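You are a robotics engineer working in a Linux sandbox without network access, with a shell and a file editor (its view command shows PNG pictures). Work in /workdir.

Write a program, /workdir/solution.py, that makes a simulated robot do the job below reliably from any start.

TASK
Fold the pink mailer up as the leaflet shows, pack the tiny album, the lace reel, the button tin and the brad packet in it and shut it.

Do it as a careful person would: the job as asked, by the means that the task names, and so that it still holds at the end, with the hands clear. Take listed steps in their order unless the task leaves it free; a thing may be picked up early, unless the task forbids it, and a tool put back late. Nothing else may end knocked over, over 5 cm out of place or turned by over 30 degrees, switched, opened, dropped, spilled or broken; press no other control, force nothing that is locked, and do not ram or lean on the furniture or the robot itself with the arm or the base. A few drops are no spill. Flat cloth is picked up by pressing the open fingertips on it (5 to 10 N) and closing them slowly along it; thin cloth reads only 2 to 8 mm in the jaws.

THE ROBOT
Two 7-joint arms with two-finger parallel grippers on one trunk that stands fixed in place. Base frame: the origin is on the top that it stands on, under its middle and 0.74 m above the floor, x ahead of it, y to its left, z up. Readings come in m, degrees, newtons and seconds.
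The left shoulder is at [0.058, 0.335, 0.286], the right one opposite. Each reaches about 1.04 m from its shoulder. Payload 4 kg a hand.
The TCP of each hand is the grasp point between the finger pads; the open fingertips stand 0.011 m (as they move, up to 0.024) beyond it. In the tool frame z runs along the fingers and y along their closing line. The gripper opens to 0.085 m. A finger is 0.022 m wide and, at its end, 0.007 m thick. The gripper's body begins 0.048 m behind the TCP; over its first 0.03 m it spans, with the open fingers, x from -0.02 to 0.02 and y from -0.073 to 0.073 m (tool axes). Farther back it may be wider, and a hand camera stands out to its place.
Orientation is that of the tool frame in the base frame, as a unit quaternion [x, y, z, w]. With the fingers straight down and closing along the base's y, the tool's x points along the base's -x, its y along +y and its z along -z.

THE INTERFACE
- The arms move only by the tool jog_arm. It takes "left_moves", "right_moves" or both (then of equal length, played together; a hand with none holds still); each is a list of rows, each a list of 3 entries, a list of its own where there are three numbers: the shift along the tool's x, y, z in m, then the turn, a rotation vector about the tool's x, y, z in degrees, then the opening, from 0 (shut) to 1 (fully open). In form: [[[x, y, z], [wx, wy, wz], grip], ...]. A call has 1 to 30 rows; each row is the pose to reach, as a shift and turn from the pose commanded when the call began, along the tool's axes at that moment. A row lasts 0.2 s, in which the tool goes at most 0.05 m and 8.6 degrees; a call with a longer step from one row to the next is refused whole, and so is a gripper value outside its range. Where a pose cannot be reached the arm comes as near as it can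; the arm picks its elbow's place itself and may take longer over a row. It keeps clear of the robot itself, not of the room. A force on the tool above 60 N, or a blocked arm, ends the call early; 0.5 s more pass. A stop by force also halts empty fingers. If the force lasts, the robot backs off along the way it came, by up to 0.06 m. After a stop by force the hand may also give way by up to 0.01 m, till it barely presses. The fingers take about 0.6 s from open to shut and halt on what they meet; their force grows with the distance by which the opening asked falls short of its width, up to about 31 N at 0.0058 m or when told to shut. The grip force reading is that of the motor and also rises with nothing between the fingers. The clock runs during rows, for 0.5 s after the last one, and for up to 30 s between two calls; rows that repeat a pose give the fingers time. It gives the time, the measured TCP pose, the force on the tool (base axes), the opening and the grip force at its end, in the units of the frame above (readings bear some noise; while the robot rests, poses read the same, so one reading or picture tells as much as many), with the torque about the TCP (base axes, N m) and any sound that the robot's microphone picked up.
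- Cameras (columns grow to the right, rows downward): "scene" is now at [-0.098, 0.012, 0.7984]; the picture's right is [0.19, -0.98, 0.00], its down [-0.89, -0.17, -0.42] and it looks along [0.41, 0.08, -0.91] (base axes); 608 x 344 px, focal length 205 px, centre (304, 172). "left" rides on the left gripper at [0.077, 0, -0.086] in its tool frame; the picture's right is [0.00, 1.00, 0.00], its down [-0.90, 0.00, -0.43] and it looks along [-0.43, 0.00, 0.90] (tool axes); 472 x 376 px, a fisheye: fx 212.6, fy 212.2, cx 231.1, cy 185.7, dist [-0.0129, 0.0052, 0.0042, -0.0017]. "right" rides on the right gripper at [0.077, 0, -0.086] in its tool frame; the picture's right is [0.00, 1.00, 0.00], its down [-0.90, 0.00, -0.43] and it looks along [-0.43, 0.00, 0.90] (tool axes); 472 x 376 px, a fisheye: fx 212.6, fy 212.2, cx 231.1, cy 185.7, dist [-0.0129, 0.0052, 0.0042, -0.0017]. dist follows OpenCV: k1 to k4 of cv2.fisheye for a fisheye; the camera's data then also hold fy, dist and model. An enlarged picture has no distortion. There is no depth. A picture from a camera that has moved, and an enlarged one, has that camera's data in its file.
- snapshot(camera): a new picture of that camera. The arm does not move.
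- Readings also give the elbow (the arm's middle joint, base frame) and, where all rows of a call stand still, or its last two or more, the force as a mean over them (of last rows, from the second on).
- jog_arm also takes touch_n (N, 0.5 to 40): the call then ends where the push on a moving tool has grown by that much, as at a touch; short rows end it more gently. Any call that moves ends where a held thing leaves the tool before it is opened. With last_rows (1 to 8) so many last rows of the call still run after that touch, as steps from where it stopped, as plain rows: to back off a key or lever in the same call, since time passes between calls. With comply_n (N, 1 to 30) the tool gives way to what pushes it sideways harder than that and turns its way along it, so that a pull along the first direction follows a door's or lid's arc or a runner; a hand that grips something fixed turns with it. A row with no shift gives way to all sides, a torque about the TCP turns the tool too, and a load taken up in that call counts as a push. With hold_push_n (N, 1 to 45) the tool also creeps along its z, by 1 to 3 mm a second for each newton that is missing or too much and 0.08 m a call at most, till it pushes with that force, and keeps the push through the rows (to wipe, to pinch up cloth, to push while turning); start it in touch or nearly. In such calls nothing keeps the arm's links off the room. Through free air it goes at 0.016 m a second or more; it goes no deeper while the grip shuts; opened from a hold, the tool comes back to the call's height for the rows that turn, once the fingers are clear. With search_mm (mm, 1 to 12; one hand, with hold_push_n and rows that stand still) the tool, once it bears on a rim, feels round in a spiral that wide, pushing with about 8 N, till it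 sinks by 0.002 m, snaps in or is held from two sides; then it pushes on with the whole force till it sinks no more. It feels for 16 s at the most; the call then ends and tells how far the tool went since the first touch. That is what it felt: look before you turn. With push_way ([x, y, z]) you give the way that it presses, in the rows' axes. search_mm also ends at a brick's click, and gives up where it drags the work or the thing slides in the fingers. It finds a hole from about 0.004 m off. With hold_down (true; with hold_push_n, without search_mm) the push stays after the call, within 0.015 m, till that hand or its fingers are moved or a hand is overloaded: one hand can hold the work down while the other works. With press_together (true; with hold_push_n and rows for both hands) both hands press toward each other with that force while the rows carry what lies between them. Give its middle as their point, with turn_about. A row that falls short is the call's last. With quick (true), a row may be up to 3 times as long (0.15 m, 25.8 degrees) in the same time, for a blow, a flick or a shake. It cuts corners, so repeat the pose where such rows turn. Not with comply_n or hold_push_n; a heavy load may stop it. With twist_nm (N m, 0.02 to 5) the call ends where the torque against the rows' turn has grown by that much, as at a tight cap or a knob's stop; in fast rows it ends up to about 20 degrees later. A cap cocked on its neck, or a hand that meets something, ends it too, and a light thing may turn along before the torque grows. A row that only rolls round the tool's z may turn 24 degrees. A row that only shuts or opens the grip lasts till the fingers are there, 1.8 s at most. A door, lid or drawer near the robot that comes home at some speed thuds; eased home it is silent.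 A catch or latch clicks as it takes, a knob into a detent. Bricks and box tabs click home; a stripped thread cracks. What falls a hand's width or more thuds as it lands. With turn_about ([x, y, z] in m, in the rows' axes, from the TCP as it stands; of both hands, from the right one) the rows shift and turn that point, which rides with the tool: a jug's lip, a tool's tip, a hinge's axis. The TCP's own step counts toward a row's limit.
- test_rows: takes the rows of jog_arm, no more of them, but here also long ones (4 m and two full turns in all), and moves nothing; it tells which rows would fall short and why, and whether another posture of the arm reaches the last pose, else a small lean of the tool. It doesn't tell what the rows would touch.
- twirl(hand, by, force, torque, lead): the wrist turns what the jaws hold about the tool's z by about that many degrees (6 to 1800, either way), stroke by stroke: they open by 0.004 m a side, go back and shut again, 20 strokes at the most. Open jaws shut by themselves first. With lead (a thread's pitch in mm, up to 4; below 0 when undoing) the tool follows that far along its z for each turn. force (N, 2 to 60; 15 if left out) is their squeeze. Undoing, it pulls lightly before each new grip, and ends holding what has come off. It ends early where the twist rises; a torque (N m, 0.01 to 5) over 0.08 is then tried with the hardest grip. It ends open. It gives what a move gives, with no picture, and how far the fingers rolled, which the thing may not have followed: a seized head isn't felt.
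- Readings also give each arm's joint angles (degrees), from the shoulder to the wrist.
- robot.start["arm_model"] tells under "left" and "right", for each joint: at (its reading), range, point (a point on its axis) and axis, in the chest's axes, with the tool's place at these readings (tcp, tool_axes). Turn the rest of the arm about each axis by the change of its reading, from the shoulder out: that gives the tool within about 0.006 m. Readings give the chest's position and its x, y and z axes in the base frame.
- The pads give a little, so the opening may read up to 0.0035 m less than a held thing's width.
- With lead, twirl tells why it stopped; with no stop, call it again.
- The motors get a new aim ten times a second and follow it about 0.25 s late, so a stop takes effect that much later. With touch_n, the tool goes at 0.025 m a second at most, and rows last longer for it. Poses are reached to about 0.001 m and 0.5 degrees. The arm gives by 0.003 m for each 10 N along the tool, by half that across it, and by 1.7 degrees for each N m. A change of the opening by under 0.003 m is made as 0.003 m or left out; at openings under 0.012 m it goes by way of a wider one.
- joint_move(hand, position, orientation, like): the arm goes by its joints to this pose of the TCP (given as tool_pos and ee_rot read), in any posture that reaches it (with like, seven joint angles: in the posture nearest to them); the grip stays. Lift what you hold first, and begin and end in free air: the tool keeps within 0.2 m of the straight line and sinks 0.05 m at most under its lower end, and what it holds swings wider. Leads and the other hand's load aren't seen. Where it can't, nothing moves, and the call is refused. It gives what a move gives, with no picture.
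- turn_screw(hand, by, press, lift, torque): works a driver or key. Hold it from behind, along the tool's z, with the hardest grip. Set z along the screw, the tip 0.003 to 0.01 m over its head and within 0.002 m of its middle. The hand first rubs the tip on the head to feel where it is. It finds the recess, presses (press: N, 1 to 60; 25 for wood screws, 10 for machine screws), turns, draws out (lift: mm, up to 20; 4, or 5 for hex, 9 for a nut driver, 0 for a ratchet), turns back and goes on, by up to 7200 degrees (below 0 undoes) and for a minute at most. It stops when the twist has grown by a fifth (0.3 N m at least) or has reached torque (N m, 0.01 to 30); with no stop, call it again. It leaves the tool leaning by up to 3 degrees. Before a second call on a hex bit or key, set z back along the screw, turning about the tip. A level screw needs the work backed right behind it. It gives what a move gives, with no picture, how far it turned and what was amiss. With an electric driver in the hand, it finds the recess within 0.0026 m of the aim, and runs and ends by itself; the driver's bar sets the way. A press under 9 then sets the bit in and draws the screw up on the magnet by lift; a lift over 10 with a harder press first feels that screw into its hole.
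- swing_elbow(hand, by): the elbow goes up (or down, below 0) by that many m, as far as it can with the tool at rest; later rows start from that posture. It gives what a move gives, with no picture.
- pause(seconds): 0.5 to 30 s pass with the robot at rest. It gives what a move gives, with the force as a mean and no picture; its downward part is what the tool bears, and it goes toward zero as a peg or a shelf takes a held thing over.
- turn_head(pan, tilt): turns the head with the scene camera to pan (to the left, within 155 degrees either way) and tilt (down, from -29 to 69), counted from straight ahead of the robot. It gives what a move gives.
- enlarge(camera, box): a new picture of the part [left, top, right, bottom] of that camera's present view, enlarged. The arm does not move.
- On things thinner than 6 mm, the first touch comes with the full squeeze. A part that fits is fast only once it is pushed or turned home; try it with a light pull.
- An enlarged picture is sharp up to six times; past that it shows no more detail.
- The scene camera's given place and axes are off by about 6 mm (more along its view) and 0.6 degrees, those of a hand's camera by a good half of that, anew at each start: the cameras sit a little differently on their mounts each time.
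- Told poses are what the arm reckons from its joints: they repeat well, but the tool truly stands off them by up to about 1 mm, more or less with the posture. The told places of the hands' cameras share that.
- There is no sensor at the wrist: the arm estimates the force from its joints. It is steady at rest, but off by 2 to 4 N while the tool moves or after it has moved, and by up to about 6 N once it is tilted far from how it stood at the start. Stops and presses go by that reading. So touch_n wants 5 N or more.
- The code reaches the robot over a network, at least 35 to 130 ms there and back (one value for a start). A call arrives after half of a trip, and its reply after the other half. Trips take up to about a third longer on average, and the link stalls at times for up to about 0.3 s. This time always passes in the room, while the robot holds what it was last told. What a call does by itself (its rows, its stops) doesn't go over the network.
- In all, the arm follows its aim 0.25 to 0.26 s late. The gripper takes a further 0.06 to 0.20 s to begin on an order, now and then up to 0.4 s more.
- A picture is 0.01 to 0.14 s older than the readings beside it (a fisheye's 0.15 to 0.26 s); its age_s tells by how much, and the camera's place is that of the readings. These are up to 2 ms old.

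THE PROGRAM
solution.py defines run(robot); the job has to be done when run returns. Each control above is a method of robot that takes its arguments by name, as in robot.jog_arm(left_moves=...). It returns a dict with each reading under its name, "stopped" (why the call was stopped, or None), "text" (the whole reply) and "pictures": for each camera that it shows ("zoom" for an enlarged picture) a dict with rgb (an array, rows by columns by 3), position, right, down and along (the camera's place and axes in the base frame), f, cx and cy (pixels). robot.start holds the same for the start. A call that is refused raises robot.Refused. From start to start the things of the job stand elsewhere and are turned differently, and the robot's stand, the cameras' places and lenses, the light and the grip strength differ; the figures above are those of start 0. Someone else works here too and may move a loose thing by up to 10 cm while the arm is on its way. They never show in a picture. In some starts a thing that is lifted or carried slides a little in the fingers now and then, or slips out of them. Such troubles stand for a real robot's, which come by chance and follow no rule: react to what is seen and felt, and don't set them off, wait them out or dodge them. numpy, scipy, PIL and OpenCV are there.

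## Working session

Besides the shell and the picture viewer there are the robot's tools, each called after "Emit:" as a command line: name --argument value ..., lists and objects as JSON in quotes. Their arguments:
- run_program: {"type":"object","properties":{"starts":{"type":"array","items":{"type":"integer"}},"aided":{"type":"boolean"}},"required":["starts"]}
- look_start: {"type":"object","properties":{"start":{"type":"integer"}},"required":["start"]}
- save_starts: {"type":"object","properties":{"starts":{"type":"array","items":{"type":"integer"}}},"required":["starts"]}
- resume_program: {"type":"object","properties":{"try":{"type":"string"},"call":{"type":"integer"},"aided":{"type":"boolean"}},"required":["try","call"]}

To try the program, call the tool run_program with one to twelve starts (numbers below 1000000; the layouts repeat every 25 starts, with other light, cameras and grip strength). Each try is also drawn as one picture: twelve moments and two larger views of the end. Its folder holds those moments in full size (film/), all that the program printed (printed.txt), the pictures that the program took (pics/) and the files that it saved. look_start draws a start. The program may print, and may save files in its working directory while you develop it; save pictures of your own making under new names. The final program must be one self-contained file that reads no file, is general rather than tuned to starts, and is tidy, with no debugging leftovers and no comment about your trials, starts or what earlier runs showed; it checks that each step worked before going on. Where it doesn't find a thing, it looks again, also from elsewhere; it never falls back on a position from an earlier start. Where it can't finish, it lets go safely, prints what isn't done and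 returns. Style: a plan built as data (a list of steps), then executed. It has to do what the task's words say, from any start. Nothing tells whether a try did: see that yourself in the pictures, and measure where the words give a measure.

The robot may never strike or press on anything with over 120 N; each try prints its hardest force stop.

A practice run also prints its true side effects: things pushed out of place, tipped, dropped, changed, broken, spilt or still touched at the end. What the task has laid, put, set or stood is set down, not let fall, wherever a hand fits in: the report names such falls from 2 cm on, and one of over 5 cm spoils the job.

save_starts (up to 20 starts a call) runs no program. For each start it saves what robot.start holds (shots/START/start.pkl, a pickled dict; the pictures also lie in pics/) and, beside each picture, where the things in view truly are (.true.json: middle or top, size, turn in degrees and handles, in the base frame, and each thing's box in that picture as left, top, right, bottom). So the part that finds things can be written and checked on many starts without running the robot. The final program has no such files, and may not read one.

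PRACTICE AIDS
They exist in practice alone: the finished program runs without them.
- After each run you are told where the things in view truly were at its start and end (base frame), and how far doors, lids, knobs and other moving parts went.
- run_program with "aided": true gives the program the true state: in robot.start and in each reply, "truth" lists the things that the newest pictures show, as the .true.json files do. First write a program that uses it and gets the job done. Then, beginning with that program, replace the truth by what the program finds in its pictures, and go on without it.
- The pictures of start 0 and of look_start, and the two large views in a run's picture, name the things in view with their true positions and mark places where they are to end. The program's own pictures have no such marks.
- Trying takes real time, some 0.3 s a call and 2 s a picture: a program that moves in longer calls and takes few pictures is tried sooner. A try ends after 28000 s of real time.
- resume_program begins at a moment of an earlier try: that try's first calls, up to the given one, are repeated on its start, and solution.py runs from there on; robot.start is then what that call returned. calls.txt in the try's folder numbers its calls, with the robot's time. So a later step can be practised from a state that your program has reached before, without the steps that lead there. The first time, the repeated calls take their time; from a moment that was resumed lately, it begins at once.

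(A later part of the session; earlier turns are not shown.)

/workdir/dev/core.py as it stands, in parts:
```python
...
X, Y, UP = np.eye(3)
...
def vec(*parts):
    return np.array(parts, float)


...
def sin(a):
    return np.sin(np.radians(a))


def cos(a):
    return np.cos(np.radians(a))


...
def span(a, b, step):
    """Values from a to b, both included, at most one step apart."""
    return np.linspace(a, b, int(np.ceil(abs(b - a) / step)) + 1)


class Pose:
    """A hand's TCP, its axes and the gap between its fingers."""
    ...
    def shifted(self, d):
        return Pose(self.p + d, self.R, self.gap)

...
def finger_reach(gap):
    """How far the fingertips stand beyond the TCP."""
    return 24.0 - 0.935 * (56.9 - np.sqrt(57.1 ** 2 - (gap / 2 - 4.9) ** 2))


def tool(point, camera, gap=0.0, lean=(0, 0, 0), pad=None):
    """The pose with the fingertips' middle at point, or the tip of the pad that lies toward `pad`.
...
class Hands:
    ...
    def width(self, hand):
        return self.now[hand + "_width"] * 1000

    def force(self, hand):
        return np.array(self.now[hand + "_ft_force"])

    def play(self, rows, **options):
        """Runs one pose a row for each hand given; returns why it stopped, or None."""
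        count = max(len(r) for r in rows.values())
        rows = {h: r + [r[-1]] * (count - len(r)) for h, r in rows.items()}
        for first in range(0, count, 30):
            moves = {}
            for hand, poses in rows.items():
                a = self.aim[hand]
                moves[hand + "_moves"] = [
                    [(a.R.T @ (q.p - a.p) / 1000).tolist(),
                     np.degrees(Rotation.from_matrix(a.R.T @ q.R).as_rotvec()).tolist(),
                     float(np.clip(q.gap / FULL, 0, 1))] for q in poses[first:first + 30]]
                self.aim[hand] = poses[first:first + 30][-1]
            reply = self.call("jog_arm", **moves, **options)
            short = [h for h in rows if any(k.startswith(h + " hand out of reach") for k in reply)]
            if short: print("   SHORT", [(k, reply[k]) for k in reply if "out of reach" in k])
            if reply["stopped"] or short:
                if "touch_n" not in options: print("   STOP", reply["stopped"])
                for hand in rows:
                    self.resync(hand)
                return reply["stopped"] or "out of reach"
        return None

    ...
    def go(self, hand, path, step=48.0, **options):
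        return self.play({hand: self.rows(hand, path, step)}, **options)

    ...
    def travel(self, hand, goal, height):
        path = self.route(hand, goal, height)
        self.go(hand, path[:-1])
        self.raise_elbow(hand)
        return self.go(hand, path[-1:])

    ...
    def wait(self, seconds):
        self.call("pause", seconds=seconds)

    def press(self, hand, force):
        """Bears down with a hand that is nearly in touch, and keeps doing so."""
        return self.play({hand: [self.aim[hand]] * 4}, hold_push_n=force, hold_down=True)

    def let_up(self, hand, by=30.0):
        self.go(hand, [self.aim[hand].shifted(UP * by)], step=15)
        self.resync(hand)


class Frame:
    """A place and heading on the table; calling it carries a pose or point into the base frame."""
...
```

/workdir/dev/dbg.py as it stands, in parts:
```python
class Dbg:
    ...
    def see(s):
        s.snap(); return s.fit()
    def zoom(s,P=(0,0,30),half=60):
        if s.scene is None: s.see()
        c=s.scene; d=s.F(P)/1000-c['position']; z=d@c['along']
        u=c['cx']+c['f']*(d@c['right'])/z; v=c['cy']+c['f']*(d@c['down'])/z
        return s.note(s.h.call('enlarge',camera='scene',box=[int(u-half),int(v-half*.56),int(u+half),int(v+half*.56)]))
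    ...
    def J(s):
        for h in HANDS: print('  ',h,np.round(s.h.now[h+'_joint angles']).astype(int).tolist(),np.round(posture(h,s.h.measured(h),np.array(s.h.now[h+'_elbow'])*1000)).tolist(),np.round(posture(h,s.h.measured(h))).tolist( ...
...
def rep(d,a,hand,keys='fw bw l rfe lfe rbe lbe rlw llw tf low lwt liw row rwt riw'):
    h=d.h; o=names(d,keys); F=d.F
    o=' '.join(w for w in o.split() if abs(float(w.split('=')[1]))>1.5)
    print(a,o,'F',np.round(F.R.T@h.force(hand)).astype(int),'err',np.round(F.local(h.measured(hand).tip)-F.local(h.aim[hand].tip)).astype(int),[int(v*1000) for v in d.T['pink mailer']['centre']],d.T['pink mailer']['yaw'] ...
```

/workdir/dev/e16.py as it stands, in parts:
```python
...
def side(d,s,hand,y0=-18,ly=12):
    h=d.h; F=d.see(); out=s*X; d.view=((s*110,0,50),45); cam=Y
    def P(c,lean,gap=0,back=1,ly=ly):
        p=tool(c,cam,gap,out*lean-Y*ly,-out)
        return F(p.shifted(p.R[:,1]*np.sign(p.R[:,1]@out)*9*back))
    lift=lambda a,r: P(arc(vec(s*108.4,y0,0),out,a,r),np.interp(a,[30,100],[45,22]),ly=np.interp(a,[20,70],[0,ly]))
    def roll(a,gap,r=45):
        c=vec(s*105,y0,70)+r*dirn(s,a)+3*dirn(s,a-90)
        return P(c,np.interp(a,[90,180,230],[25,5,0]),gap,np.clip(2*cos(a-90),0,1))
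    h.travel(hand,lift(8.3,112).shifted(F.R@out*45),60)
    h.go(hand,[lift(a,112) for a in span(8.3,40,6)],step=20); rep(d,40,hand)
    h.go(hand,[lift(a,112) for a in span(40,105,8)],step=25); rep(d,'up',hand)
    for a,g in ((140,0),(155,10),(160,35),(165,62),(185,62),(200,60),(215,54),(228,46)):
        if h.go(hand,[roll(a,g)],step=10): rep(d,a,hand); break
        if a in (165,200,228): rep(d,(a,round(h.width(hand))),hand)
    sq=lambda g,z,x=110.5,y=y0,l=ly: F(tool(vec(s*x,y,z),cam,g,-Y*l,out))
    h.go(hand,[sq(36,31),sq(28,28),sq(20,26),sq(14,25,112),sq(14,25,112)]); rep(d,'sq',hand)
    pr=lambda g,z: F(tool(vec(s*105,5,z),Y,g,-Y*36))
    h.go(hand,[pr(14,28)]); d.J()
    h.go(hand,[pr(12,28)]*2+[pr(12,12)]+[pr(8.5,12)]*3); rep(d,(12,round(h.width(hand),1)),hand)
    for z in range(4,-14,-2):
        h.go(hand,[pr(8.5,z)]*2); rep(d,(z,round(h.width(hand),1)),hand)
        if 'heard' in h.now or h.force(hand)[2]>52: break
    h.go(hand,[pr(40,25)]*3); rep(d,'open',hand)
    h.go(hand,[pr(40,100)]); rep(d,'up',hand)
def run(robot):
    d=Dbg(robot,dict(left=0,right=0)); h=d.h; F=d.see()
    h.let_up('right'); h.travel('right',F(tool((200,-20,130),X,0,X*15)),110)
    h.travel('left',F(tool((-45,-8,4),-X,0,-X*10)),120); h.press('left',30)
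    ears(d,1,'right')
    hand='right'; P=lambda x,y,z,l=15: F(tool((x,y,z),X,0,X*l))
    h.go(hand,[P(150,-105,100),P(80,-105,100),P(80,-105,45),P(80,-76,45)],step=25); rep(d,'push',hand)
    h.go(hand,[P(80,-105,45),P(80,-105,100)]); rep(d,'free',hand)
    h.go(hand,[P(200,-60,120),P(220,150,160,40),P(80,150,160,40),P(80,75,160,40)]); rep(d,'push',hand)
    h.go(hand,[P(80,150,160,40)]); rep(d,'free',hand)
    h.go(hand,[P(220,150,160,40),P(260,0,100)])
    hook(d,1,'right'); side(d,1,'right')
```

Emit:
resume_program --try "065_start13" --call 205 --aided true

```text
start 13: the program ran to its end; ended at 401 s after 89 calls; force stops 1, the hardest at 60 N; side effects: swap box is still touched; picture: runs/066_start13/film.png
truly, at the start (base frame, m): pink mailer middle [0.298, -0.162, 0.002], turned 100.0 degrees; tiny album middle [0.271, 0.174, 0.014], turned 132.0 degrees; pink mailer inside top [0.294, -0.163, 0.003], turned 100.0 degrees; lace reel middle [0.218, 0.24, 0.014], turned 129.0 degrees; button tin middle [0.349, 0.236, 0.014], turned 121.0 degrees; brad packet middle [0.298, 0.3, 0.013], turned 125.0 degrees; pink mailer right front ear middle [0.37, -0.012, 0.002], turned to -0.0 degrees (shut 90.0, open 0.0); pink mailer right outer wall middle [0.273, -0.024, 0.002], turned to 0.0 degrees (shut 90.0, open 0.0); pink mailer front wall middle [0.395, -0.144, 0.002], turned to 0.0 degrees (shut 90.0, open 0.0); pink mailer right wall top middle [0.266, 0.012, 0.002], turned to 0.0 degrees (shut 90.0, open 0.0); pink mailer right inner wall middle [0.26, 0.046, 0.002], turned to 0.0 degrees (shut 90.0, open 0.0); wooden goods platter middle [0.285, 0.236, 0.005], turned 129.0 degrees; pink mailer right back ear middle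 [0.178, -0.047, 0.002], turned to 0.0 degrees (shut 90.0, open 0.0); pink mailer back wall middle [0.201, -0.18, 0.002], turned to -0.0 degrees (shut 90.0, open 0.0); pink mailer left front ear middle [0.419, -0.277, 0.002], turned to -0.0 degrees (shut 90.0, open 0.0); pink mailer left outer wall middle [0.324, -0.301, 0.002], turned to 0.0 degrees (shut 90.0, open 0.0)
truly, at the end (base frame, m): pink mailer middle [0.403, -0.115, 0.002], turned -87.0 degrees; tiny album middle [0.271, 0.174, 0.014], turned 132.0 degrees; pink mailer inside top [0.407, -0.114, 0.003], turned -87.0 degrees; lace reel middle [0.218, 0.24, 0.014], turned 129.0 degrees; button tin middle [0.349, 0.236, 0.014], turned 121.0 degrees; brad packet middle [0.298, 0.3, 0.013], turned 125.0 degrees; pink mailer right back ear middle [0.444, -0.219, 0.032], turned to 86.4 degrees (shut 90.0, open 0.0); pink mailer right outer wall middle [0.41, -0.255, 0.002], turned to 0.7 degrees (shut 90.0, open 0.0); pink mailer back wall middle [0.468, -0.111, 0.034], turned to 91.1 degrees (shut 90.0, open 0.0); pink mailer front wall middle [0.337, -0.118, 0.034], turned to 91.0 degrees (shut 90.0, open 0.0); pink mailer right front ear middle [0.327, -0.249, 0.033], turned to -33.4 degrees (shut 90.0, open 0.0); pink mailer left inner wall middle [0.397, -0.013, 0.034], turned to 88.7 degrees (shut 90.0, open 0.0); pink mailer left outer wall middle [0.397, -0.006, 0.034], turned to 89.6 degrees (shut 90.0, open 0.0); pink mailer right wall top middle [0.412, -0.291, 0.002], turned to 0.0 degrees (shut 90.0, open 0.0); pink mailer left back ear middle [0.433, -0.008, 0.032], turned to 89.6 degrees (shut 90.0, open 0.0); pink mailer left wall top middle [0.397, -0.01, 0.067], turned to 90.7 degrees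 (shut 90.0, open 0.0)
truly, parts that move: pink mailer right front ear turns from 90 (shut) to 0 (open) degrees: -0 at the start, -43.1 to -0 on the way, -33.4 at the end; pink mailer right outer wall turns from 90 (shut) to 0 (open) degrees: 0 at the start, 0 to 0.7 on the way, 0.7 at the end; pink mailer front wall turns from 90 (shut) to 0 (open) degrees: 0 at the start, 0 to 91.4 on the way, 91 at the end; pink mailer right wall top turns from 90 (shut) to 0 (open) degrees: 0 at the start, -0.1 to 0 on the way, 0 at the end; pink mailer right inner wall turns from 90 (shut) to 0 (open) degrees: 0 at the start, 0 to 0 on the way, -0 at the end; pink mailer right back ear turns from 90 (shut) to 0 (open) degrees: 0 at the start, -17.7 to 152.2 on the way, 86.4 at the end; pink mailer back wall turns from 90 (shut) to 0 (open) degrees: -0 at the start, -0 to 91.2 on the way, 91.1 at the end; pink mailer left front ear turns from 90 (shut) to 0 (open) degrees: -0 at the start, -0 to -0 on the way, -0 at the end
1 is at the shoulder); short by 0.014 m and 6.0 degrees)')]
   STOP None
(0, 8.5) bw=91 fw=91 liw=89 low=90 lwt=91 rbe=87 rfe=-33 rlw=16 F [-2  1 -1] err [0 0 0] [403, -115, 2] -87.0
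   SHORT [('right hand out of reach, approached as far as the arm can', 'row 1 (row 1: joint 4 at its end (1 is at the shoulder); short by 0.015 m and 6.0 degrees)')]
   STOP None
(-2, 8.5) bw=91 fw=91 liw=89 low=90 lwt=91 rbe=87 rfe=-33 rlw=16 F [-2  1 -1] err [0 0 0] [403, -115, 2] -87.0
   SHORT [('right hand out of reach, approached as far as the arm can', 'row 1 (row 1: joint 4 at its end (1 is at the shoulder); short by 0.016 m and 6.0 degrees)')]
   STOP None
(-4, 8.5) bw=91 fw=91 liw=89 low=90 lwt=91 rbe=87 rfe=-33 rlw=16 F [-2  1 -1] err [0 0 0] [403, -115, 2] -87.0
   SHORT [('right hand out of reach, approached as far as the arm can', 'row 1 (row 1: joint 4 at its end (1 is at the shoulder); short by 0.017 m and 6.0 degrees)')]
   STOP None
(-6, 8.5) bw=91 fw=91 liw=89 low=90 lwt=91 rbe=87 rfe=-33 rlw=16 F [-2  1 -1] err [0 0 0] [403, -115, 2] -87.0
   SHORT [('right hand out of reach, approached as far as the arm can', 'row 1 (row 1: joint 4 at its end (1 is at the shoulder); short by 0.018 m and 6.0 degrees)')]
   STOP None
(-8, 8.5) bw=91 fw=91 liw=89 low=90 lwt=91 rbe=87 rfe=-33 rlw=16 F [-2  1 -1] err [0 0 0] [403, -115, 2] -87.0
   SHORT [('right hand out of reach, approached as far as the arm can', 'row 1 (row 1: joint 4 at its end (1 is at the shoulder); short by 0.019 m and 6.0 degrees)')]
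   STOP None
(-10, 8.5) bw=91 fw=91 liw=89 low=90 lwt=91 rbe=87 rfe=-33 rlw=16 F [-2  1 -1] err [0 0 0] [403, -115, 2] -87.0
   SHORT [('right hand out of reach, approached as far as the arm can', 'row 1 (row 1: joint 4 at its end (1 is at the shoulder); short by 0.02 m and 6.0 degrees)')]
   STOP None
(-12, 8.5) bw=91 fw=91 liw=89 low=90 lwt=91 rbe=87 rfe=-33 rlw=16 F [-2  1 -1] err [0 0 0] [403, -115, 2] -87.0
   SHORT [('right hand out of reach, approached as far as the arm can', 'row 1 (row 1: joint 4 at its end (1 is at the shoulder); short by 0.005 m and 6.0 degrees)')]
   STOP None
open bw=91 fw=91 liw=89 low=90 lwt=91 rbe=86 rfe=-33 rlw=16 F [-2  1 -1] err [0 0 0] [403, -115, 2] -87.0
   SHORT [('right hand out of reach, approached as far as the arm can', 'row 1 (row 1: joint 4 at its end (1 is at the shoulder); short by 0.034 m and 6.0 degrees)')]
   STOP None
up bw=91 fw=91 liw=89 low=90 lwt=91 rbe=86 rfe=-33 rlw=16 F [-2  1 -2] err [0 0 0] [403, -115, 2] -87.0
```

```bash
cd /workdir; head -40 runs/066_start13/printed.txt | cut -c1-220; sed -n '206,240p' runs/066_start13/calls.txt | tr '\n' ';'
```

```text
155 bw=90 fw=91 liw=88 low=90 lwt=92 rbe=152 rfe=-43 rlw=14 F [ 0  0 -2] err [-1  0  0] [403, -138, 2] -90.0
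free bw=90 fw=91 liw=88 low=90 lwt=91 rbe=87 rfe=-43 F [-2  3 -2] err [-1  1  1] [403, -138, 2] -90.0
   SHORT [('right hand out of reach, approached as far as the arm can', 'row 2 (row 2: joint 4 at its end (1 is at the shoulder); short by 0.012 m and 3.0 degrees)')]
   STOP None
155 bw=90 fw=91 liw=88 low=90 lwt=91 rbe=87 rfe=-39 F [1 0 3] err [0 0 0] [403, -138, 2] -90.0
   STOP stopped in row 4 (right hand): the force on the tool passed its limit at 60 N (the readings are from after the stop); the commanded pose is now the measured one
free bw=90 fw=91 liw=88 low=90 lwt=91 rbe=87 rfe=-35 F [0 1 0] err [0 0 0] [425, -127, 2] -78.0
push bw=90 fw=91 liw=88 low=90 lwt=91 rbe=87 rfe=-33 F [-1  2  0] err [-1  0  0] [428, -129, 2] -76.0
free bw=90 fw=91 liw=88 low=90 lwt=91 rbe=87 rfe=-33 F [-1  2  0] err [ 0 -1  0] [428, -129, 2] -76.0
push bw=91 fw=91 liw=88 low=90 lwt=91 l=2 rbe=87 rlw=16 F [-1  4 -1] err [ 0  0 -1] [403, -125, 2] -87.0
free bw=91 fw=91 liw=89 low=90 lwt=91 rbe=87 rlw=16 F [0 2 0] err [ 0  0 -2] [403, -125, 2] -87.0
hooked bw=91 fw=91 liw=89 low=90 lwt=91 rbe=87 rlw=16 F [-1  2 -1] err [0 0 0] [403, -115, 2] -87.0
free bw=91 fw=91 liw=89 low=90 lwt=91 rbe=87 F [-2  1 -2] err [0 0 0] [403, -115, 2] -87.0
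40 bw=91 fw=91 liw=89 low=90 lwt=91 rfe=-33 F [-1  3 -1] err [-1  0 -1] [403, -115, 2] -87.0
up bw=91 fw=91 liw=89 low=90 lwt=91 rbe=87 rfe=-33 rlw=16 F [-1  1  0] err [-1  1 -1] [403, -115, 2] -87.0
(165, 62) bw=91 fw=91 liw=89 low=90 lwt=91 rbe=87 rfe=-33 rlw=16 F [-2  0  0] err [-1  0 -1] [403, -115, 2] -87.0
(200, 62) bw=91 fw=91 liw=89 low=90 lwt=91 rbe=87 rfe=-33 rlw=16 F [-1  2  0] err [ 0 -1 -1] [403, -115, 2] -87.0
(228, 46) bw=91 fw=91 liw=89 low=90 lwt=91 rbe=87 rfe=-33 rlw=16 F [-2  2  0] err [ 0  0 -1] [403, -115, 2] -87.0
sq bw=91 fw=91 liw=89 low=90 lwt=91 rbe=87 rfe=-33 rlw=16 F [-1  2  0] err [ 0  0 -1] [403, -115, 2] -87.0
   SHORT [('right hand out of reach, approached as far as the arm can', 'row 2 (row 2: joint 4 at its end (1 is at the shoulder); short by 0.002 m and 4.0 degrees)')]
   STOP None
   left [30, 50, -30, 95, -148, -34, 14] [498.0, 34.0, 168.0] [498.0, 30.0, 130.0]
   right [-16, 54, -66, 145, -71, -62, 50] [237.0, 63.0, -129.0] [237.0, 21.0, -177.0]
   SHORT [('right hand out of reach, approached as far as the arm can', 'row 1 (row 1: joint 4 at its end (1 is at the shoulder); short by 0.003 m and 6.0 degrees)')]
   STOP None
(12, 10.9) bw=91 fw=91 liw=89 low=90 lwt=91 rbe=87 rfe=-33 rlw=16 F [-2  1 -1] err [0 0 0] [403, -115, 2] -87.0
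   SHORT [('right hand out of reach, approached as far as the arm can', 'row 1 (row 1: joint 4 at its end (1 is at the shoulder); short by 0.012 m and 6.0 degrees)')]
   STOP None
(4, 8.5) bw=91 fw=91 liw=89 low=90 lwt=91 rbe=87 rfe=-33 rlw=16 F [-2  1 -1] err [0 0 0] [403, -115, 2] -87.0
   SHORT [('right hand out of reach, approached as far as the arm can', 'row 1 (row 1: joint 4 at its end (1 is at the shoulder); short by 0.013 m and 6.0 degrees)')]
   STOP None
(2, 8.5) bw=91 fw=91 liw=89 low=90 lwt=91 rbe=87 rfe=-33 rlw=16 F [-2  1 -1] err [0 0 0] [403, -115, 2] -87.0
   SHORT [('right hand out of reach, approached as far as the arm can', 'row 1 (row 1: joint 4 at its end (1 is at the shoulder); short by 0.014 m and 6.0 degrees)')]
   STOP None
(0, 8.5) bw=91 fw=91 liw=89 low=90 lwt=91 rbe=87 rfe=-33 rlw=16 F [-2  1 -1] err [0 0 0] [403, -115, 2] -87.0
   SHORT [('right hand out of reach, approached as far as the arm can', 'row 1 (row 1: joint 4 at its end (1 is at the shoulder); short by 0.015 m and 6.0 degrees)')]
   STOP None
(-2, 8.5) bw=91 fw=91 liw=89 low=90 lwt=91 rbe=87 rfe=-33 rlw=16 F [-2  1 -1] err [0 0 0] [403, -115, 2] -87.0
   SHORT [('right hand out of reach, approached as far as the arm can', 'row 1 (row 1: joint 4 at its end (1 is at the shoulder); short by 0.016 m and 6.0 degrees)')]
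   STOP None
206 299.5 s snapshot;207 300.5 s jog_arm;208 303.1 s jog_arm;209 304.6 s swing_elbow;210 306.1 s jog_arm;211 309.7 s jog_arm;212 310.8 s swing_elbow;213 312.0 s jog_arm;214 313.5 s jog_arm;215 313.6 s snapshot;216 315.6 s jog_arm;217 316.7 s jog_arm;218 321.3 s jog_arm;219 321.4 s enlarge;220 325.0 s pause;221 327.8 s jog_arm;222 327.8 s enlarge;223 328.9 s jog_arm;224 333.6 s jog_arm;225 334.6 s jog_arm;226 334.7 s enlarge;227 338.3 s pause;228 339.7 s jog_arm;229 339.8 s enlarge;230 341.0 s jog_arm;231 343.9 s jog_arm;232 344.0 s enlarge;233 345.2 s jog_arm;234 345.3 s enlarge;235 348.5 s jog_arm;236 348.6 s enlarge;237 349.6 s jog_arm;238 349.6 s enlarge;239 352.4 s jog_arm;240 352.5 s snapshot;
```

```bash
cd /workdir; python3 - <<'EOF'
a=open('dev/e16.py').read()
a=a.replace("""    h.let_up('right'); h.travel('right',F(tool((200,-20,130),X,0,X*15)),110)
""","""    h.let_up('right'); h.travel('right',F(tool((200,-20,130),X,0,X*15)),110)
    g=lambda z,gap: tool((-105,-15,z),Y,gap,-Y*12)
    h.go('left',[F(g(100,40)),F(g(35,40))]+[F(g(35,0))]*4)
    G=Frame(425,-15,-90); h.go('left',[G(g(36,0))],step=25); h.go('left',[G(g(36,40))]*3+[G(g(100,40))]); F=d.see(); print(F.c,F.yaw)
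""").replace("for z in range(4,-14,-2)","for z in range(2,-14,-3)")
a=a.replace("if a in (165,200,228)","if a in (228,)")
open('dev/e16.py','w').write(a)
c=open('dev/core.py').read()
c=c.replace('''print("   SHORT", [(k, reply[k]) for k in reply if "out of reach" in k])''','''print("   SHORT", [reply[k][:110] for k in reply if "out of reach" in k])''').replace('''if "touch_n" not in options: print("   STOP", reply["stopped"])''','''if "touch_n" not in options and reply["stopped"]: print("   STOP", reply["stopped"][:90])''')
open('dev/core.py','w').write(c)
EOF
cat dev/core.py dev/dbg.py dev/e16.py > solution.py
```

```text
(no output)
```

Emit:
resume_program --try "065_start13" --call 205 --aided true

```text
start 13: the program ran to its end; ended at 401 s after 77 calls; force stops 0; side effects: swap box is still touched; picture: runs/067_start13/film.png
truly, at the start (base frame, m): pink mailer middle [0.298, -0.162, 0.002], turned 100.0 degrees; tiny album middle [0.271, 0.174, 0.014], turned 132.0 degrees; pink mailer inside top [0.294, -0.163, 0.003], turned 100.0 degrees; lace reel middle [0.218, 0.24, 0.014], turned 129.0 degrees; button tin middle [0.349, 0.236, 0.014], turned 121.0 degrees; brad packet middle [0.298, 0.3, 0.013], turned 125.0 degrees; pink mailer right front ear middle [0.37, -0.012, 0.002], turned to -0.0 degrees (shut 90.0, open 0.0); pink mailer right outer wall middle [0.273, -0.024, 0.002], turned to 0.0 degrees (shut 90.0, open 0.0); pink mailer front wall middle [0.395, -0.144, 0.002], turned to 0.0 degrees (shut 90.0, open 0.0); pink mailer right wall top middle [0.266, 0.012, 0.002], turned to 0.0 degrees (shut 90.0, open 0.0); pink mailer right inner wall middle [0.26, 0.046, 0.002], turned to 0.0 degrees (shut 90.0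, open 0.0); wooden goods platter middle [0.285, 0.236, 0.005], turned 129.0 degrees; pink mailer right back ear middle [0.178, -0.047, 0.002], turned to 0.0 degrees (shut 90.0, open 0.0); pink mailer back wall middle [0.201, -0.18, 0.002], turned to -0.0 degrees (shut 90.0, open 0.0); pink mailer left front ear middle [0.419, -0.277, 0.002], turned to -0.0 degrees (shut 90.0, open 0.0); pink mailer left outer wall middle [0.324, -0.301, 0.002], turned to 0.0 degrees (shut 90.0, open 0.0)
truly, at the end (base frame, m): pink mailer middle [0.428, -0.013, 0.002], turned -90.0 degrees; tiny album middle [0.271, 0.174, 0.014], turned 132.0 degrees; pink mailer inside top [0.432, -0.014, 0.003], turned -90.0 degrees; lace reel middle [0.218, 0.24, 0.014], turned 129.0 degrees; button tin middle [0.349, 0.236, 0.014], turned 121.0 degrees; brad packet middle [0.298, 0.3, 0.013], turned 125.0 degrees; pink mailer right inner wall middle [0.428, -0.123, 0.068], turned to 76.3 degrees (shut 90.0, open 0.0); pink mailer left inner wall middle [0.429, 0.088, 0.035], turned to 90.0 degrees (shut 90.0, open 0.0); pink mailer right lid wing middle [0.475, -0.112, 0.134], turned to 86.5 degrees (shut 90.0, open 0.0); pink mailer left outer wall middle [0.429, 0.095, 0.034], turned to 89.6 degrees (shut 90.0, open 0.0); pink mailer right wall top middle [0.427, -0.155, 0.061], turned to 37.5 degrees (shut 90.0, open 0.0); pink mailer left wall top middle [0.429, 0.092, 0.067], turned to 89.4 degrees (shut 90.0, open 0.0); pink mailer front wall middle [0.362, -0.013, 0.034], turned to 90.6 degrees (shut 90.0, open 0.0); pink mailer left back ear middle [0.467, 0.091, 0.034], turned to 89.6 degrees (shut 90.0, open 0.0); pink mailer back wall middle [0.496, -0.014, 0.034], turned to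 87.9 degrees (shut 90.0, open 0.0); pink mailer right front ear middle [0.391, -0.119, 0.032], turned to 88.1 degrees (shut 90.0, open 0.0)
truly, parts that move: pink mailer right front ear turns from 90 (shut) to 0 (open) degrees: -0 at the start, -43.2 to 150.2 on the way, 88.1 at the end; pink mailer right outer wall turns from 90 (shut) to 0 (open) degrees: 0 at the start, -0.1 to 90.4 on the way, 59 at the end; pink mailer front wall turns from 90 (shut) to 0 (open) degrees: 0 at the start, 0 to 91.2 on the way, 90.6 at the end; pink mailer right wall top turns from 90 (shut) to 0 (open) degrees: 0 at the start, 0 to 69.8 on the way, 37.5 at the end; pink mailer right inner wall turns from 90 (shut) to 0 (open) degrees: 0 at the start, 0 to 136.5 on the way, 76.3 at the end; pink mailer right back ear turns from 90 (shut) to 0 (open) degrees: 0 at the start, -17.7 to 150.3 on the way, 89.5 at the end; pink mailer back wall turns from 90 (shut) to 0 (open) degrees: -0 at the start, -0 to 90.6 on the way, 87.9 at the end; pink mailer left front ear turns from 90 (shut) to 0 (open) degrees: -0 at the start, -0 to -0 on the way, -0 at the end
 bw=90 fw=91 liw=89 low=90 lwt=90 rbe=150 rfe=-43 rlw=14 F [-1  0 -2] err [-1  1  1] [425, -10, 2] -92.0
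free bw=90 fw=91 liw=89 low=90 lwt=90 rbe=87 rfe=-43 F [-1  4 -3] err [-1  1  1] [425, -10, 2] -92.0
155 bw=90 fw=89 liw=90 low=90 lwt=90 rbe=87 rfe=150 F [1 4 1] err [-1  1  1] [425, -10, 2] -92.0
free bw=90 fw=89 liw=90 low=90 lwt=90 rbe=86 rfe=86 F [-2  0  0] err [0 1 0] [425, -11, 2] -92.0
push bw=90 fw=91 liw=90 low=90 lwt=90 rbe=86 rfe=86 F [-1 -3  3] err [ 0 -2  0] [427, -12, 2] -91.0
free bw=90 fw=91 liw=90 low=90 lwt=90 rbe=86 rfe=86 F [-1  2  0] err [0 1 0] [427, -12, 2] -91.0
push bw=91 fw=91 liw=90 low=90 lwt=90 l=3 rbe=86 rlw=14 F [-2  2 -1] err [0 1 0] [427, -12, 2] -91.0
free bw=91 fw=91 liw=90 low=90 lwt=90 rfe=86 rlw=14 F [-2  4 -1] err [0 0 1] [427, -12, 2] -91.0
hooked bw=90 fw=91 liw=90 low=90 lwt=90 rbe=86 rfe=86 riw=55 rwt=4 F [10  0 14] err [5 1 6] [427, -12, 2] -91.0
free bw=90 fw=91 liw=90 low=90 lwt=90 riw=24 rlw=14 F [-1  2  0] err [-1  1  0] [427, -12, 2] -91.0
40 bw=90 fw=91 liw=90 low=90 lwt=90 rfe=86 riw=43 rlw=14 row=19 rwt=8 F [ 0  2 -3] err [-1  0  0] [427, -12, 2] -91.0
up bw=85 fw=91 liw=90 low=90 lwt=89 rfe=89 riw=49 rlw=144 row=79 rwt=11 F [2 2 2] err [0 0 2] [427, -12, 2] -91.0
(228, 45) bw=85 fw=91 liw=90 low=90 lwt=89 rbe=89 rfe=89 riw=116 row=85 rwt=10 F [ 2 -5 23] err [-3  4 12] [427, -12, 2] -91.0
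sq bw=85 fw=91 liw=90 low=90 lwt=89 rbe=90 rfe=91 riw=136 row=90 rwt=19 F [ 0 -9 39] err [-5  5 20] [427, -13, 2] -91.0
   STOP stopped in row 3 (right hand): the held thing left the tool; the commanded pose is now the
   left [15, 45, -30, 108, -150, -27, 28] [435.0, 28.0, 154.0] [435.0, 25.0, 109.0]
   right [72, 41, 30, 139, -26, -20, -27] [281.0, 21.0, 156.0] [281.0, 33.0, -175.0]
(12, 11.2) bw=87 fw=91 liw=90 low=90 lwt=89 rbe=90 rfe=90 riw=122 row=90 rwt=55 F [-1  1 17] err [0 1 7] [428, -13, 2] -91.0
(2, 11.2) bw=87 fw=91 liw=90 low=90 lwt=89 rbe=90 rfe=90 riw=109 row=90 rwt=69 F [ 1 -1 40] err [ 0  0 15] [428, -13, 2] -91.0
(-1, 11.2) bw=87 fw=91 liw=90 low=90 lwt=89 rbe=90 rfe=90 riw=108 row=90 rwt=70 F [ 3 -2 48] err [ 0  0 17] [428, -13, 2] -91.0
(-4, 11.2) bw=87 fw=91 liw=90 low=90 lwt=89 rbe=90 rfe=90 riw=108 row=90 rwt=70 F [ 3 -2 53] err [ 1  0 20] [428, -13, 2] -91.0
open bw=88 fw=91 liw=90 low=90 lwt=89 rbe=90 rfe=90 riw=106 row=89 rwt=54 F [-3  2 -1] err [0 0 0] [428, -13, 2] -90.0
up bw=88 fw=91 liw=90 low=90 lwt=89 rfe=88 riw=76 rlw=86 row=59 rwt=38 F [-3  1 -2] err [-1 -1  1] [428, -13, 2] -90.0
```

```bash
cd /workdir; tail -18 runs/067_start13/calls.txt | tr '\n' ';'
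```

```text
265 388.2 s jog_arm;266 389.5 s jog_arm;267 389.6 s enlarge;268 391.2 s jog_arm;269 391.3 s enlarge;270 393.2 s jog_arm;271 395.1 s jog_arm;272 395.2 s enlarge;273 396.2 s jog_arm;274 396.3 s enlarge;275 397.3 s jog_arm;276 397.4 s enlarge;277 398.3 s jog_arm;278 398.4 s enlarge;279 399.6 s jog_arm;280 399.7 s enlarge;281 400.7 s jog_arm;282 400.8 s enlarge;
```

```bash
cd /workdir; cat > dev/e17.py <<'EOF'
def run(robot):
    d=Dbg(robot,dict(left=0,right=14)); h=d.h; F=d.see(); s=1; hand='right'; d.view=((s*110,0,50),35)
    pr=lambda g,z: F(tool(vec(s*105,5,z),Y,g,-Y*36))
    h.go(hand,[pr(8,28)]*4); rep(d,(28,round(h.width(hand),1),h.now['right_gripper_force']),hand)
    h.go(hand,[pr(8,12)],step=4)
    for z in range(8,-14,-3):
        h.go(hand,[pr(8,z)]*2); heard='heard' in h.now; rep(d,(z,round(h.width(hand),1)),hand)
        if heard or h.force(hand)[2]>52: break
    h.go(hand,[pr(30,25)]*3); rep(d,'open',hand)
    h.go(hand,[pr(30,100)]); rep(d,'up',hand)
    h.let_up('left'); h.go('left',[F(tool((-45,-8,120),-X,0,-X*10)),F(tool((-200,-8,150),-X,0,-X*10))]); d.zoom((0,0,60),70)
EOF
cat dev/core.py dev/dbg.py dev/e17.py > solution.py
```

```text
(no output)
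```

Emit:
resume_program --try "067_start13" --call 270 --aided true

```text
start 13: the program ran to its end; ended at 404 s after 15 calls; force stops 0; side effects: none; picture: runs/068_start13/film.png
truly, at the start (base frame, m): pink mailer middle [0.298, -0.162, 0.002], turned 100.0 degrees; tiny album middle [0.271, 0.174, 0.014], turned 132.0 degrees; pink mailer inside top [0.294, -0.163, 0.003], turned 100.0 degrees; lace reel middle [0.218, 0.24, 0.014], turned 129.0 degrees; button tin middle [0.349, 0.236, 0.014], turned 121.0 degrees; brad packet middle [0.298, 0.3, 0.013], turned 125.0 degrees; pink mailer right front ear middle [0.37, -0.012, 0.002], turned to -0.0 degrees (shut 90.0, open 0.0); pink mailer right outer wall middle [0.273, -0.024, 0.002], turned to 0.0 degrees (shut 90.0, open 0.0); pink mailer front wall middle [0.395, -0.144, 0.002], turned to 0.0 degrees (shut 90.0, open 0.0); pink mailer right wall top middle [0.266, 0.012, 0.002], turned to 0.0 degrees (shut 90.0, open 0.0); pink mailer right inner wall middle [0.26, 0.046, 0.002], turned to 0.0 degrees (shut 90.0, open 0.0); wooden goods platter middle [0.285, 0.236, 0.005], turned 129.0 degrees; pink mailer right back ear middle [0.178, -0.047, 0.002], turned to 0.0 degrees (shut 90.0, open 0.0); pink mailer back wall middle [0.201, -0.18, 0.002], turned to -0.0 degrees (shut 90.0, open 0.0); pink mailer left front ear middle [0.419, -0.277, 0.002], turned to -0.0 degrees (shut 90.0, open 0.0); pink mailer left outer wall middle [0.324, -0.301, 0.002], turned to 0.0 degrees (shut 90.0, open 0.0)
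truly, at the end (base frame, m): pink mailer middle [0.428, -0.014, 0.002], turned -90.0 degrees; tiny album middle [0.271, 0.174, 0.014], turned 132.0 degrees; pink mailer inside top [0.432, -0.014, 0.003], turned -90.0 degrees; lace reel middle [0.218, 0.24, 0.014], turned 129.0 degrees; button tin middle [0.349, 0.236, 0.014], turned 121.0 degrees; brad packet middle [0.298, 0.3, 0.013], turned 125.0 degrees; pink mailer right wall top middle [0.428, -0.119, 0.067], turned to 79.8 degrees (shut 90.0, open 0.0); pink mailer right lid wing middle [0.472, -0.112, 0.133], turned to 86.9 degrees (shut 90.0, open 0.0); pink mailer right inner wall middle [0.428, -0.115, 0.036], turned to 99.5 degrees (shut 90.0, open 0.0); pink mailer right outer wall middle [0.428, -0.122, 0.034], turned to 89.7 degrees (shut 90.0, open 0.0); pink mailer right front ear middle [0.391, -0.119, 0.032], turned to 89.6 degrees (shut 90.0, open 0.0); pink mailer left lid wing middle [0.497, 0.107, 0.133], turned to -0.2 degrees (shut 90.0, open 0.0); pink mailer lid middle [0.497, -0.014, 0.131], turned to -0.4 degrees (shut 90.0, open 0.0); pink mailer front wall middle [0.362, -0.014, 0.034], turned to 90.7 degrees (shut 90.0, open 0.0); pink mailer left wall top middle [0.428, 0.091, 0.067], turned to 89.4 degrees (shut 90.0, open 0.0); pink mailer back wall middle [0.495, -0.014, 0.034], turned to 89.2 degrees (shut 90.0, open 0.0)
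truly, parts that move: pink mailer right front ear turns from 90 (shut) to 0 (open) degrees: -0 at the start, -43.2 to 150.2 on the way, 89.6 at the end; pink mailer right outer wall turns from 90 (shut) to 0 (open) degrees: 0 at the start, -0.1 to 90.5 on the way, 89.7 at the end; pink mailer front wall turns from 90 (shut) to 0 (open) degrees: 0 at the start, 0 to 91.2 on the way, 90.7 at the end; pink mailer right wall top turns from 90 (shut) to 0 (open) degrees: 0 at the start, 0 to 80.9 on the way, 79.8 at the end; pink mailer right inner wall turns from 90 (shut) to 0 (open) degrees: 0 at the start, 0 to 136.5 on the way, 99.5 at the end; pink mailer right back ear turns from 90 (shut) to 0 (open) degrees: 0 at the start, -17.7 to 150.3 on the way, 89.6 at the end; pink mailer back wall turns from 90 (shut) to 0 (open) degrees: -0 at the start, -0 to 90.6 on the way, 89.2 at the end; pink mailer left front ear turns from 90 (shut) to 0 (open) degrees: -0 at the start, -0 to -0 on the way, -0 at the end
(28, 10.9, 12.3) bw=86 fw=91 liw=90 low=90 lwt=89 rbe=90 rfe=90 riw=124 row=90 rwt=54 F [-3 -3 -2] err [-1 -3  0] [429, -14, 2] -90.0
(8, 9.5) bw=88 fw=91 liw=90 low=90 lwt=89 rbe=90 rfe=90 riw=110 row=90 rwt=70 F [ 0 -3 23] err [ 0  0 10] [429, -14, 2] -90.0
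   SOUND heard click, click
(5, 9.5) bw=89 fw=91 liw=90 low=90 lwt=89 rbe=90 rfe=90 riw=100 row=90 rwt=81 F [ 0 -3 27] err [ 0  0 11] [429, -14, 2] -90.0
open bw=89 fw=91 liw=90 low=90 lwt=89 rbe=90 rfe=90 riw=100 row=90 rwt=80 F [-3  1 -1] err [0 0 0] [429, -14, 2] -90.0
up bw=89 fw=91 liw=90 low=90 lwt=89 rfe=90 riw=100 rlw=87 row=90 rwt=80 F [-2  1 -1] err [ 0 -1  0] [429, -14, 2] -90.0
```

```bash
cd /workdir; tail -1 runs/068_start13/calls.txt; cat > dev/e18.py <<'EOF'
def corner(th): return vec(0,66.5-129.7*sin(th),66.5+129.7*cos(th))
def along(a): return vec(0,-sin(a),cos(a))
def tuckgrip(s,phi,gap,out=0,th=0):
    t=along(th+phi); z=-s*X; R=np.column_stack([-t,np.cross(z,-t),z])
    return Pose(corner(th)+30*t+s*X*(64+out)-z*finger_reach(gap),R,gap)
def wing(s,a,r=44,z=132):
    e=s*X*cos(a)-Y*sin(a); n=-s*X*sin(a)-Y*cos(a)
    return tool(vec(s*97,66.5,z)+r*e-13*n,s*X,0,s*X*np.interp(a,[0,90,150],[30,45,45])-Y*np.interp(a,[0,90,150],[0,10,30]))
def run(robot):
    d=Dbg(robot,dict(left=0,right=30)); h=d.h; F=d.see(); s=-1; hand='left'; d.view=((0,20,130),90)
    h.travel('right',F(tool((114,-45,70),X,0,X*8)),100); h.press('right',35); F=d.see(); rep(d,'held','right')
    h.travel(hand,F(tuckgrip(s,0,40,60)),230); d.J()
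    h.go(hand,[F(tuckgrip(s,0,40))]+[F(tuckgrip(s,0,0))]*4); rep(d,('grip',round(h.width(hand),1)),hand)
    for a,b in ((0,40),(40,80),(80,105),(105,125)):
        h.go(hand,[F(tuckgrip(s,p,0)) for p in span(a,b,7)]); rep(d,(b,round(h.width(hand),1)),hand)
    d.J()
    h.go(hand,[F(tuckgrip(s,p,0)) for p in span(125,65,7)]+[F(tuckgrip(s,65,30))]*3); rep(d,'open',hand)
    h.go(hand,[F(tuckgrip(s,65,30,110))]); rep(d,'free',hand)
    F=d.see()
    h.travel(hand,F(wing(s,-35,r=100)),132); d.J()
    h.go(hand,[F(wing(s,a)) for a in span(-35,90,12)]); rep(d,90,hand)
    h.go(hand,[F(wing(s,a)) for a in span(90,155,12)]); rep(d,155,hand); d.J()
    h.go(hand,[F(wing(s,a)) for a in span(155,60,12)]+[F(wing(s,60,90))]); rep(d,'free',hand)
EOF
cat dev/core.py dev/dbg.py dev/e18.py > solution.py
```

```text
285 403.8 s enlarge
```

Emit:
resume_program --try "068_start13" --call 285 --aided true

```text
start 13: the program ran to its end; ended at 451 s after 35 calls; force stops 0; side effects: swap box right roll is still touched; picture: runs/069_start13/film.png
truly, at the start (base frame, m): pink mailer middle [0.298, -0.162, 0.002], turned 100.0 degrees; tiny album middle [0.271, 0.174, 0.014], turned 132.0 degrees; pink mailer inside top [0.294, -0.163, 0.003], turned 100.0 degrees; lace reel middle [0.218, 0.24, 0.014], turned 129.0 degrees; button tin middle [0.349, 0.236, 0.014], turned 121.0 degrees; brad packet middle [0.298, 0.3, 0.013], turned 125.0 degrees; pink mailer right front ear middle [0.37, -0.012, 0.002], turned to -0.0 degrees (shut 90.0, open 0.0); pink mailer right outer wall middle [0.273, -0.024, 0.002], turned to 0.0 degrees (shut 90.0, open 0.0); pink mailer front wall middle [0.395, -0.144, 0.002], turned to 0.0 degrees (shut 90.0, open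 0.0); pink mailer right wall top middle [0.266, 0.012, 0.002], turned to 0.0 degrees (shut 90.0, open 0.0); pink mailer right inner wall middle [0.26, 0.046, 0.002], turned to 0.0 degrees (shut 90.0, open 0.0); wooden goods platter middle [0.285, 0.236, 0.005], turned 129.0 degrees; pink mailer right back ear middle [0.178, -0.047, 0.002], turned to 0.0 degrees (shut 90.0, open 0.0); pink mailer back wall middle [0.201, -0.18, 0.002], turned to -0.0 degrees (shut 90.0, open 0.0); pink mailer left front ear middle [0.419, -0.277, 0.002], turned to -0.0 degrees (shut 90.0, open 0.0); pink mailer left outer wall middle [0.324, -0.301, 0.002], turned to 0.0 degrees (shut 90.0, open 0.0)
truly, at the end (base frame, m): pink mailer middle [0.429, -0.011, 0.002], turned -89.0 degrees; tiny album middle [0.271, 0.174, 0.014], turned 132.0 degrees; pink mailer inside top [0.433, -0.011, 0.003], turned -89.0 degrees; lace reel middle [0.218, 0.24, 0.014], turned 129.0 degrees; button tin middle [0.349, 0.236, 0.014], turned 121.0 degrees; brad packet middle [0.298, 0.3, 0.013], turned 125.0 degrees; pink mailer right wall top middle [0.43, -0.115, 0.067], turned to 82.9 degrees (shut 90.0, open 0.0); pink mailer right outer wall middle [0.43, -0.119, 0.034], turned to 90.4 degrees (shut 90.0, open 0.0); pink mailer right inner wall middle [0.43, -0.113, 0.035], turned to 97.4 degrees (shut 90.0, open 0.0); pink mailer left lid wing middle [0.472, 0.092, 0.133], turned to 75.9 degrees (shut 90.0, open 0.0); pink mailer right lid wing middle [0.473, -0.109, 0.133], turned to 86.8 degrees (shut 90.0, open 0.0); pink mailer left wall top middle [0.427, 0.094, 0.067], turned to 89.3 degrees (shut 90.0, open 0.0); pink mailer left outer wall middle [0.427, 0.097, 0.034], turned to 89.6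 degrees (shut 90.0, open 0.0); pink mailer front wall middle [0.362, -0.012, 0.034], turned to 90.6 degrees (shut 90.0, open 0.0); pink mailer left inner wall middle [0.428, 0.09, 0.035], turned to 90.1 degrees (shut 90.0, open 0.0); pink mailer lid middle [0.497, -0.011, 0.132], turned to -1.3 degrees (shut 90.0, open 0.0)
truly, parts that move: pink mailer right front ear turns from 90 (shut) to 0 (open) degrees: -0 at the start, -0 to -0 on the way, -0 at the end; pink mailer right outer wall turns from 90 (shut) to 0 (open) degrees: 0 at the start, 0 to 90.5 on the way, 90.4 at the end; pink mailer front wall turns from 90 (shut) to 0 (open) degrees: 0 at the start, 0 to 90.7 on the way, 90.6 at the end; pink mailer right wall top turns from 90 (shut) to 0 (open) degrees: 0 at the start, 0 to 82.9 on the way, 82.9 at the end; pink mailer right inner wall turns from 90 (shut) to 0 (open) degrees: 0 at the start, 0 to 127 on the way, 97.4 at the end; pink mailer right back ear turns from 90 (shut) to 0 (open) degrees: 0 at the start, 0 to 90.1 on the way, 90 at the end; pink mailer back wall turns from 90 (shut) to 0 (open) degrees: -0 at the start, -0 to 89.3 on the way, 89.3 at the end; pink mailer left front ear turns from 90 (shut) to 0 (open) degrees: -0 at the start, -0 to -0 on the way, -0 at the end
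   SHORT ['row 2 (row 2: joint 6, 7 at its end (1 is at the shoulder); short by 0.001 m and 9.0 degrees)']
held bw=89 fw=91 low=90 lwt=89 rbe=90 riw=99 rlw=87 row=90 rwt=81 F [ 7 -7 33] err [-2  0 -3] [428, -14, 2] -90.0
   left [-55, 100, -87, 104, -171, -41, 91] [452.0, 41.0, 91.0] [452.0, 95.0, 18.0]
   right [75, 72, 100, 123, -75, 95, -41] [375.0, 94.0, -42.0] [375.0, 30.0, -100.0]
('grip', 2.7) bw=89 fw=91 lwt=89 l=2 rbe=90 riw=98 rlw=87 row=90 rwt=83 F [ 2 -2  2] err [1 0 0] [428, -13, 2] -90.0
(40, 3.1) bw=89 fw=91 lwt=89 l=2 rbe=90 riw=98 rlw=87 row=90 rwt=83 tf=38 F [1 0 3] err [1 0 0] [429, -13, 2] -90.0
(80, 3.1) fw=91 lbe=90 lwt=89 l=2 rbe=90 riw=98 rlw=87 row=90 rwt=83 tf=78 F [ 0 -2  3] err [1 0 0] [429, -13, 2] -90.0
(105, 3.1) fw=91 lbe=90 lwt=89 l=2 rbe=90 riw=98 rlw=87 row=90 rwt=83 tf=104 F [ 3 -2  3] err [1 0 0] [429, -13, 2] -90.0
   SHORT ['row 4 (row 4: joint 2, 7 at its end (1 is at the shoulder); short by 0.003 m and 3.0 degrees)']
(125, 3.1) fw=91 lbe=90 llw=-17 lwt=89 l=2 rbe=90 riw=98 rlw=87 row=90 rwt=83 tf=119 F [ 2 -3  2] err [0 0 0] [429, -13, 2] -90.0
   left [-47, 127, -108, 110, -122, -48, 175] [426.0, 49.0, 6.0] [426.0, 91.0, -113.0]
   right [75, 72, 100, 123, -76, 95, -42] [374.0, 94.0, -42.0] [374.0, 29.0, -100.0]
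   SHORT ['row 1 (row 1: joint 2, 7 at its end (1 is at the shoulder); short by 0.003 m and 3.0 degrees)']
open fw=91 lbe=90 llw=-18 lwt=89 l=2 rbe=90 riw=98 rlw=87 row=90 rwt=83 tf=120 F [ 3 -3  1] err [1 0 0] [429, -13, 2] -90.0
free bw=89 fw=91 llw=-5 lwt=89 rbe=90 riw=98 rlw=87 row=90 rwt=83 tf=63 F [ 0 -2  1] err [0 0 1] [430, -13, 2] -90.0
   left [-28, 48, -50, 90, -173, -49, 77] [521.0, 49.0, 104.0] [521.0, 57.0, 68.0]
   right [75, 72, 100, 123, -76, 95, -42] [375.0, 94.0, -42.0] [375.0, 29.0, -100.0]
90 fw=91 lbe=90 liw=90 llw=78 low=90 lwt=89 rbe=90 riw=97 rlw=87 row=90 rwt=83 F [-2  2  1] err [-1  2  1] [428, -11, 3] -89.0
155 lbe=90 liw=90 llw=148 lwt=89 l=-2 rbe=90 riw=97 rlw=87 row=90 rwt=83 tf=63 F [-1 -2  1] err [-1  0  1] [428, -11, 2] -89.0
   left [-18, 41, -41, 140, -157, 34, 60] [265.0, 34.0, -62.0] [265.0, 50.0, -29.0]
   right [76, 72, 100, 123, -76, 95, -42] [374.0, 94.0, -42.0] [374.0, 29.0, -100.0]
free fw=91 lbe=90 liw=90 llw=76 low=90 lwt=89 rbe=90 riw=97 rlw=87 row=90 rwt=83 F [3 0 1] err [0 0 1] [429, -11, 2] -89.0
```

```bash
cd /workdir; tail -1 runs/069_start13/calls.txt; cat > dev/e19.py <<'EOF'
def corner(th): return vec(0,66.5-129.7*sin(th),66.5+129.7*cos(th))
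def along(a): return vec(0,-sin(a),cos(a))
def straddle(th,phi,a,b,x=-25,off=0):
    p1=corner(th)-a*along(th)+(1.5+off)*along(th-90); p2=corner(th)+b*along(th+phi)+(1.5+off)*along(th+phi-90)
    d=p2-p1; lean=np.degrees(np.arctan2(-d[2],-d[1]))
    return tool((p1+p2)/2+X*x,-X,np.linalg.norm(d),-Y*lean)
def run(robot):
    d=Dbg(robot,dict(left=0,right=0)); h=d.h; F=d.see(); s=-1; hand='left'; d.view=((0,0,110),90)
    S=lambda *a,**k: F(straddle(*a,**k))
    h.go(hand,[h.aim[hand].shifted(UP*60)])
    h.travel(hand,S(0,60,45,45,off=3).shifted(UP*50),280); d.J()
    h.go(hand,[S(0,60,45,45,off=3)]); rep(d,'on',hand)
    h.go(hand,[S(t,60,45,42) for t in span(0,30,6)],step=15); rep(d,30,hand)
    h.go(hand,[S(t,60,45,42) for t in span(30,45,5)],step=15); rep(d,45,hand)
    h.go(hand,[S(45,p,45,np.interp(p,[60,110],[42,33])) for p in span(60,110,5)]); rep(d,(45,110),hand)
    for t in (55,63,68,72):
        h.go(hand,[S(t,110,45,33)],step=6); rep(d,(t,110),hand)
    d.J()
    P=lambda th,a,g=70,l=-10: F(tool(corner(th)-a*along(th)+1.5*along(th-90)-X*25,-X,g,Y*-l,Y))
    h.go(hand,[P(72,45,56,10),P(72,40,65,0),P(73,30,65,-8)],step=6); rep(d,'free tuck',hand)
    for t in (80,86,90,93):
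        h.go(hand,[P(t,30,65,-8)],step=6); rep(d,t,hand)
    h.go(hand,[P(93,30,65,-8).shifted(UP*100)],step=15); rep(d,'up',hand)
    h.wait(10); rep(d,'later',hand); d.zoom((0,0,60),60)
EOF
cat dev/core.py dev/dbg.py dev/e19.py > solution.py
```

```text
320 450.9 s enlarge
```

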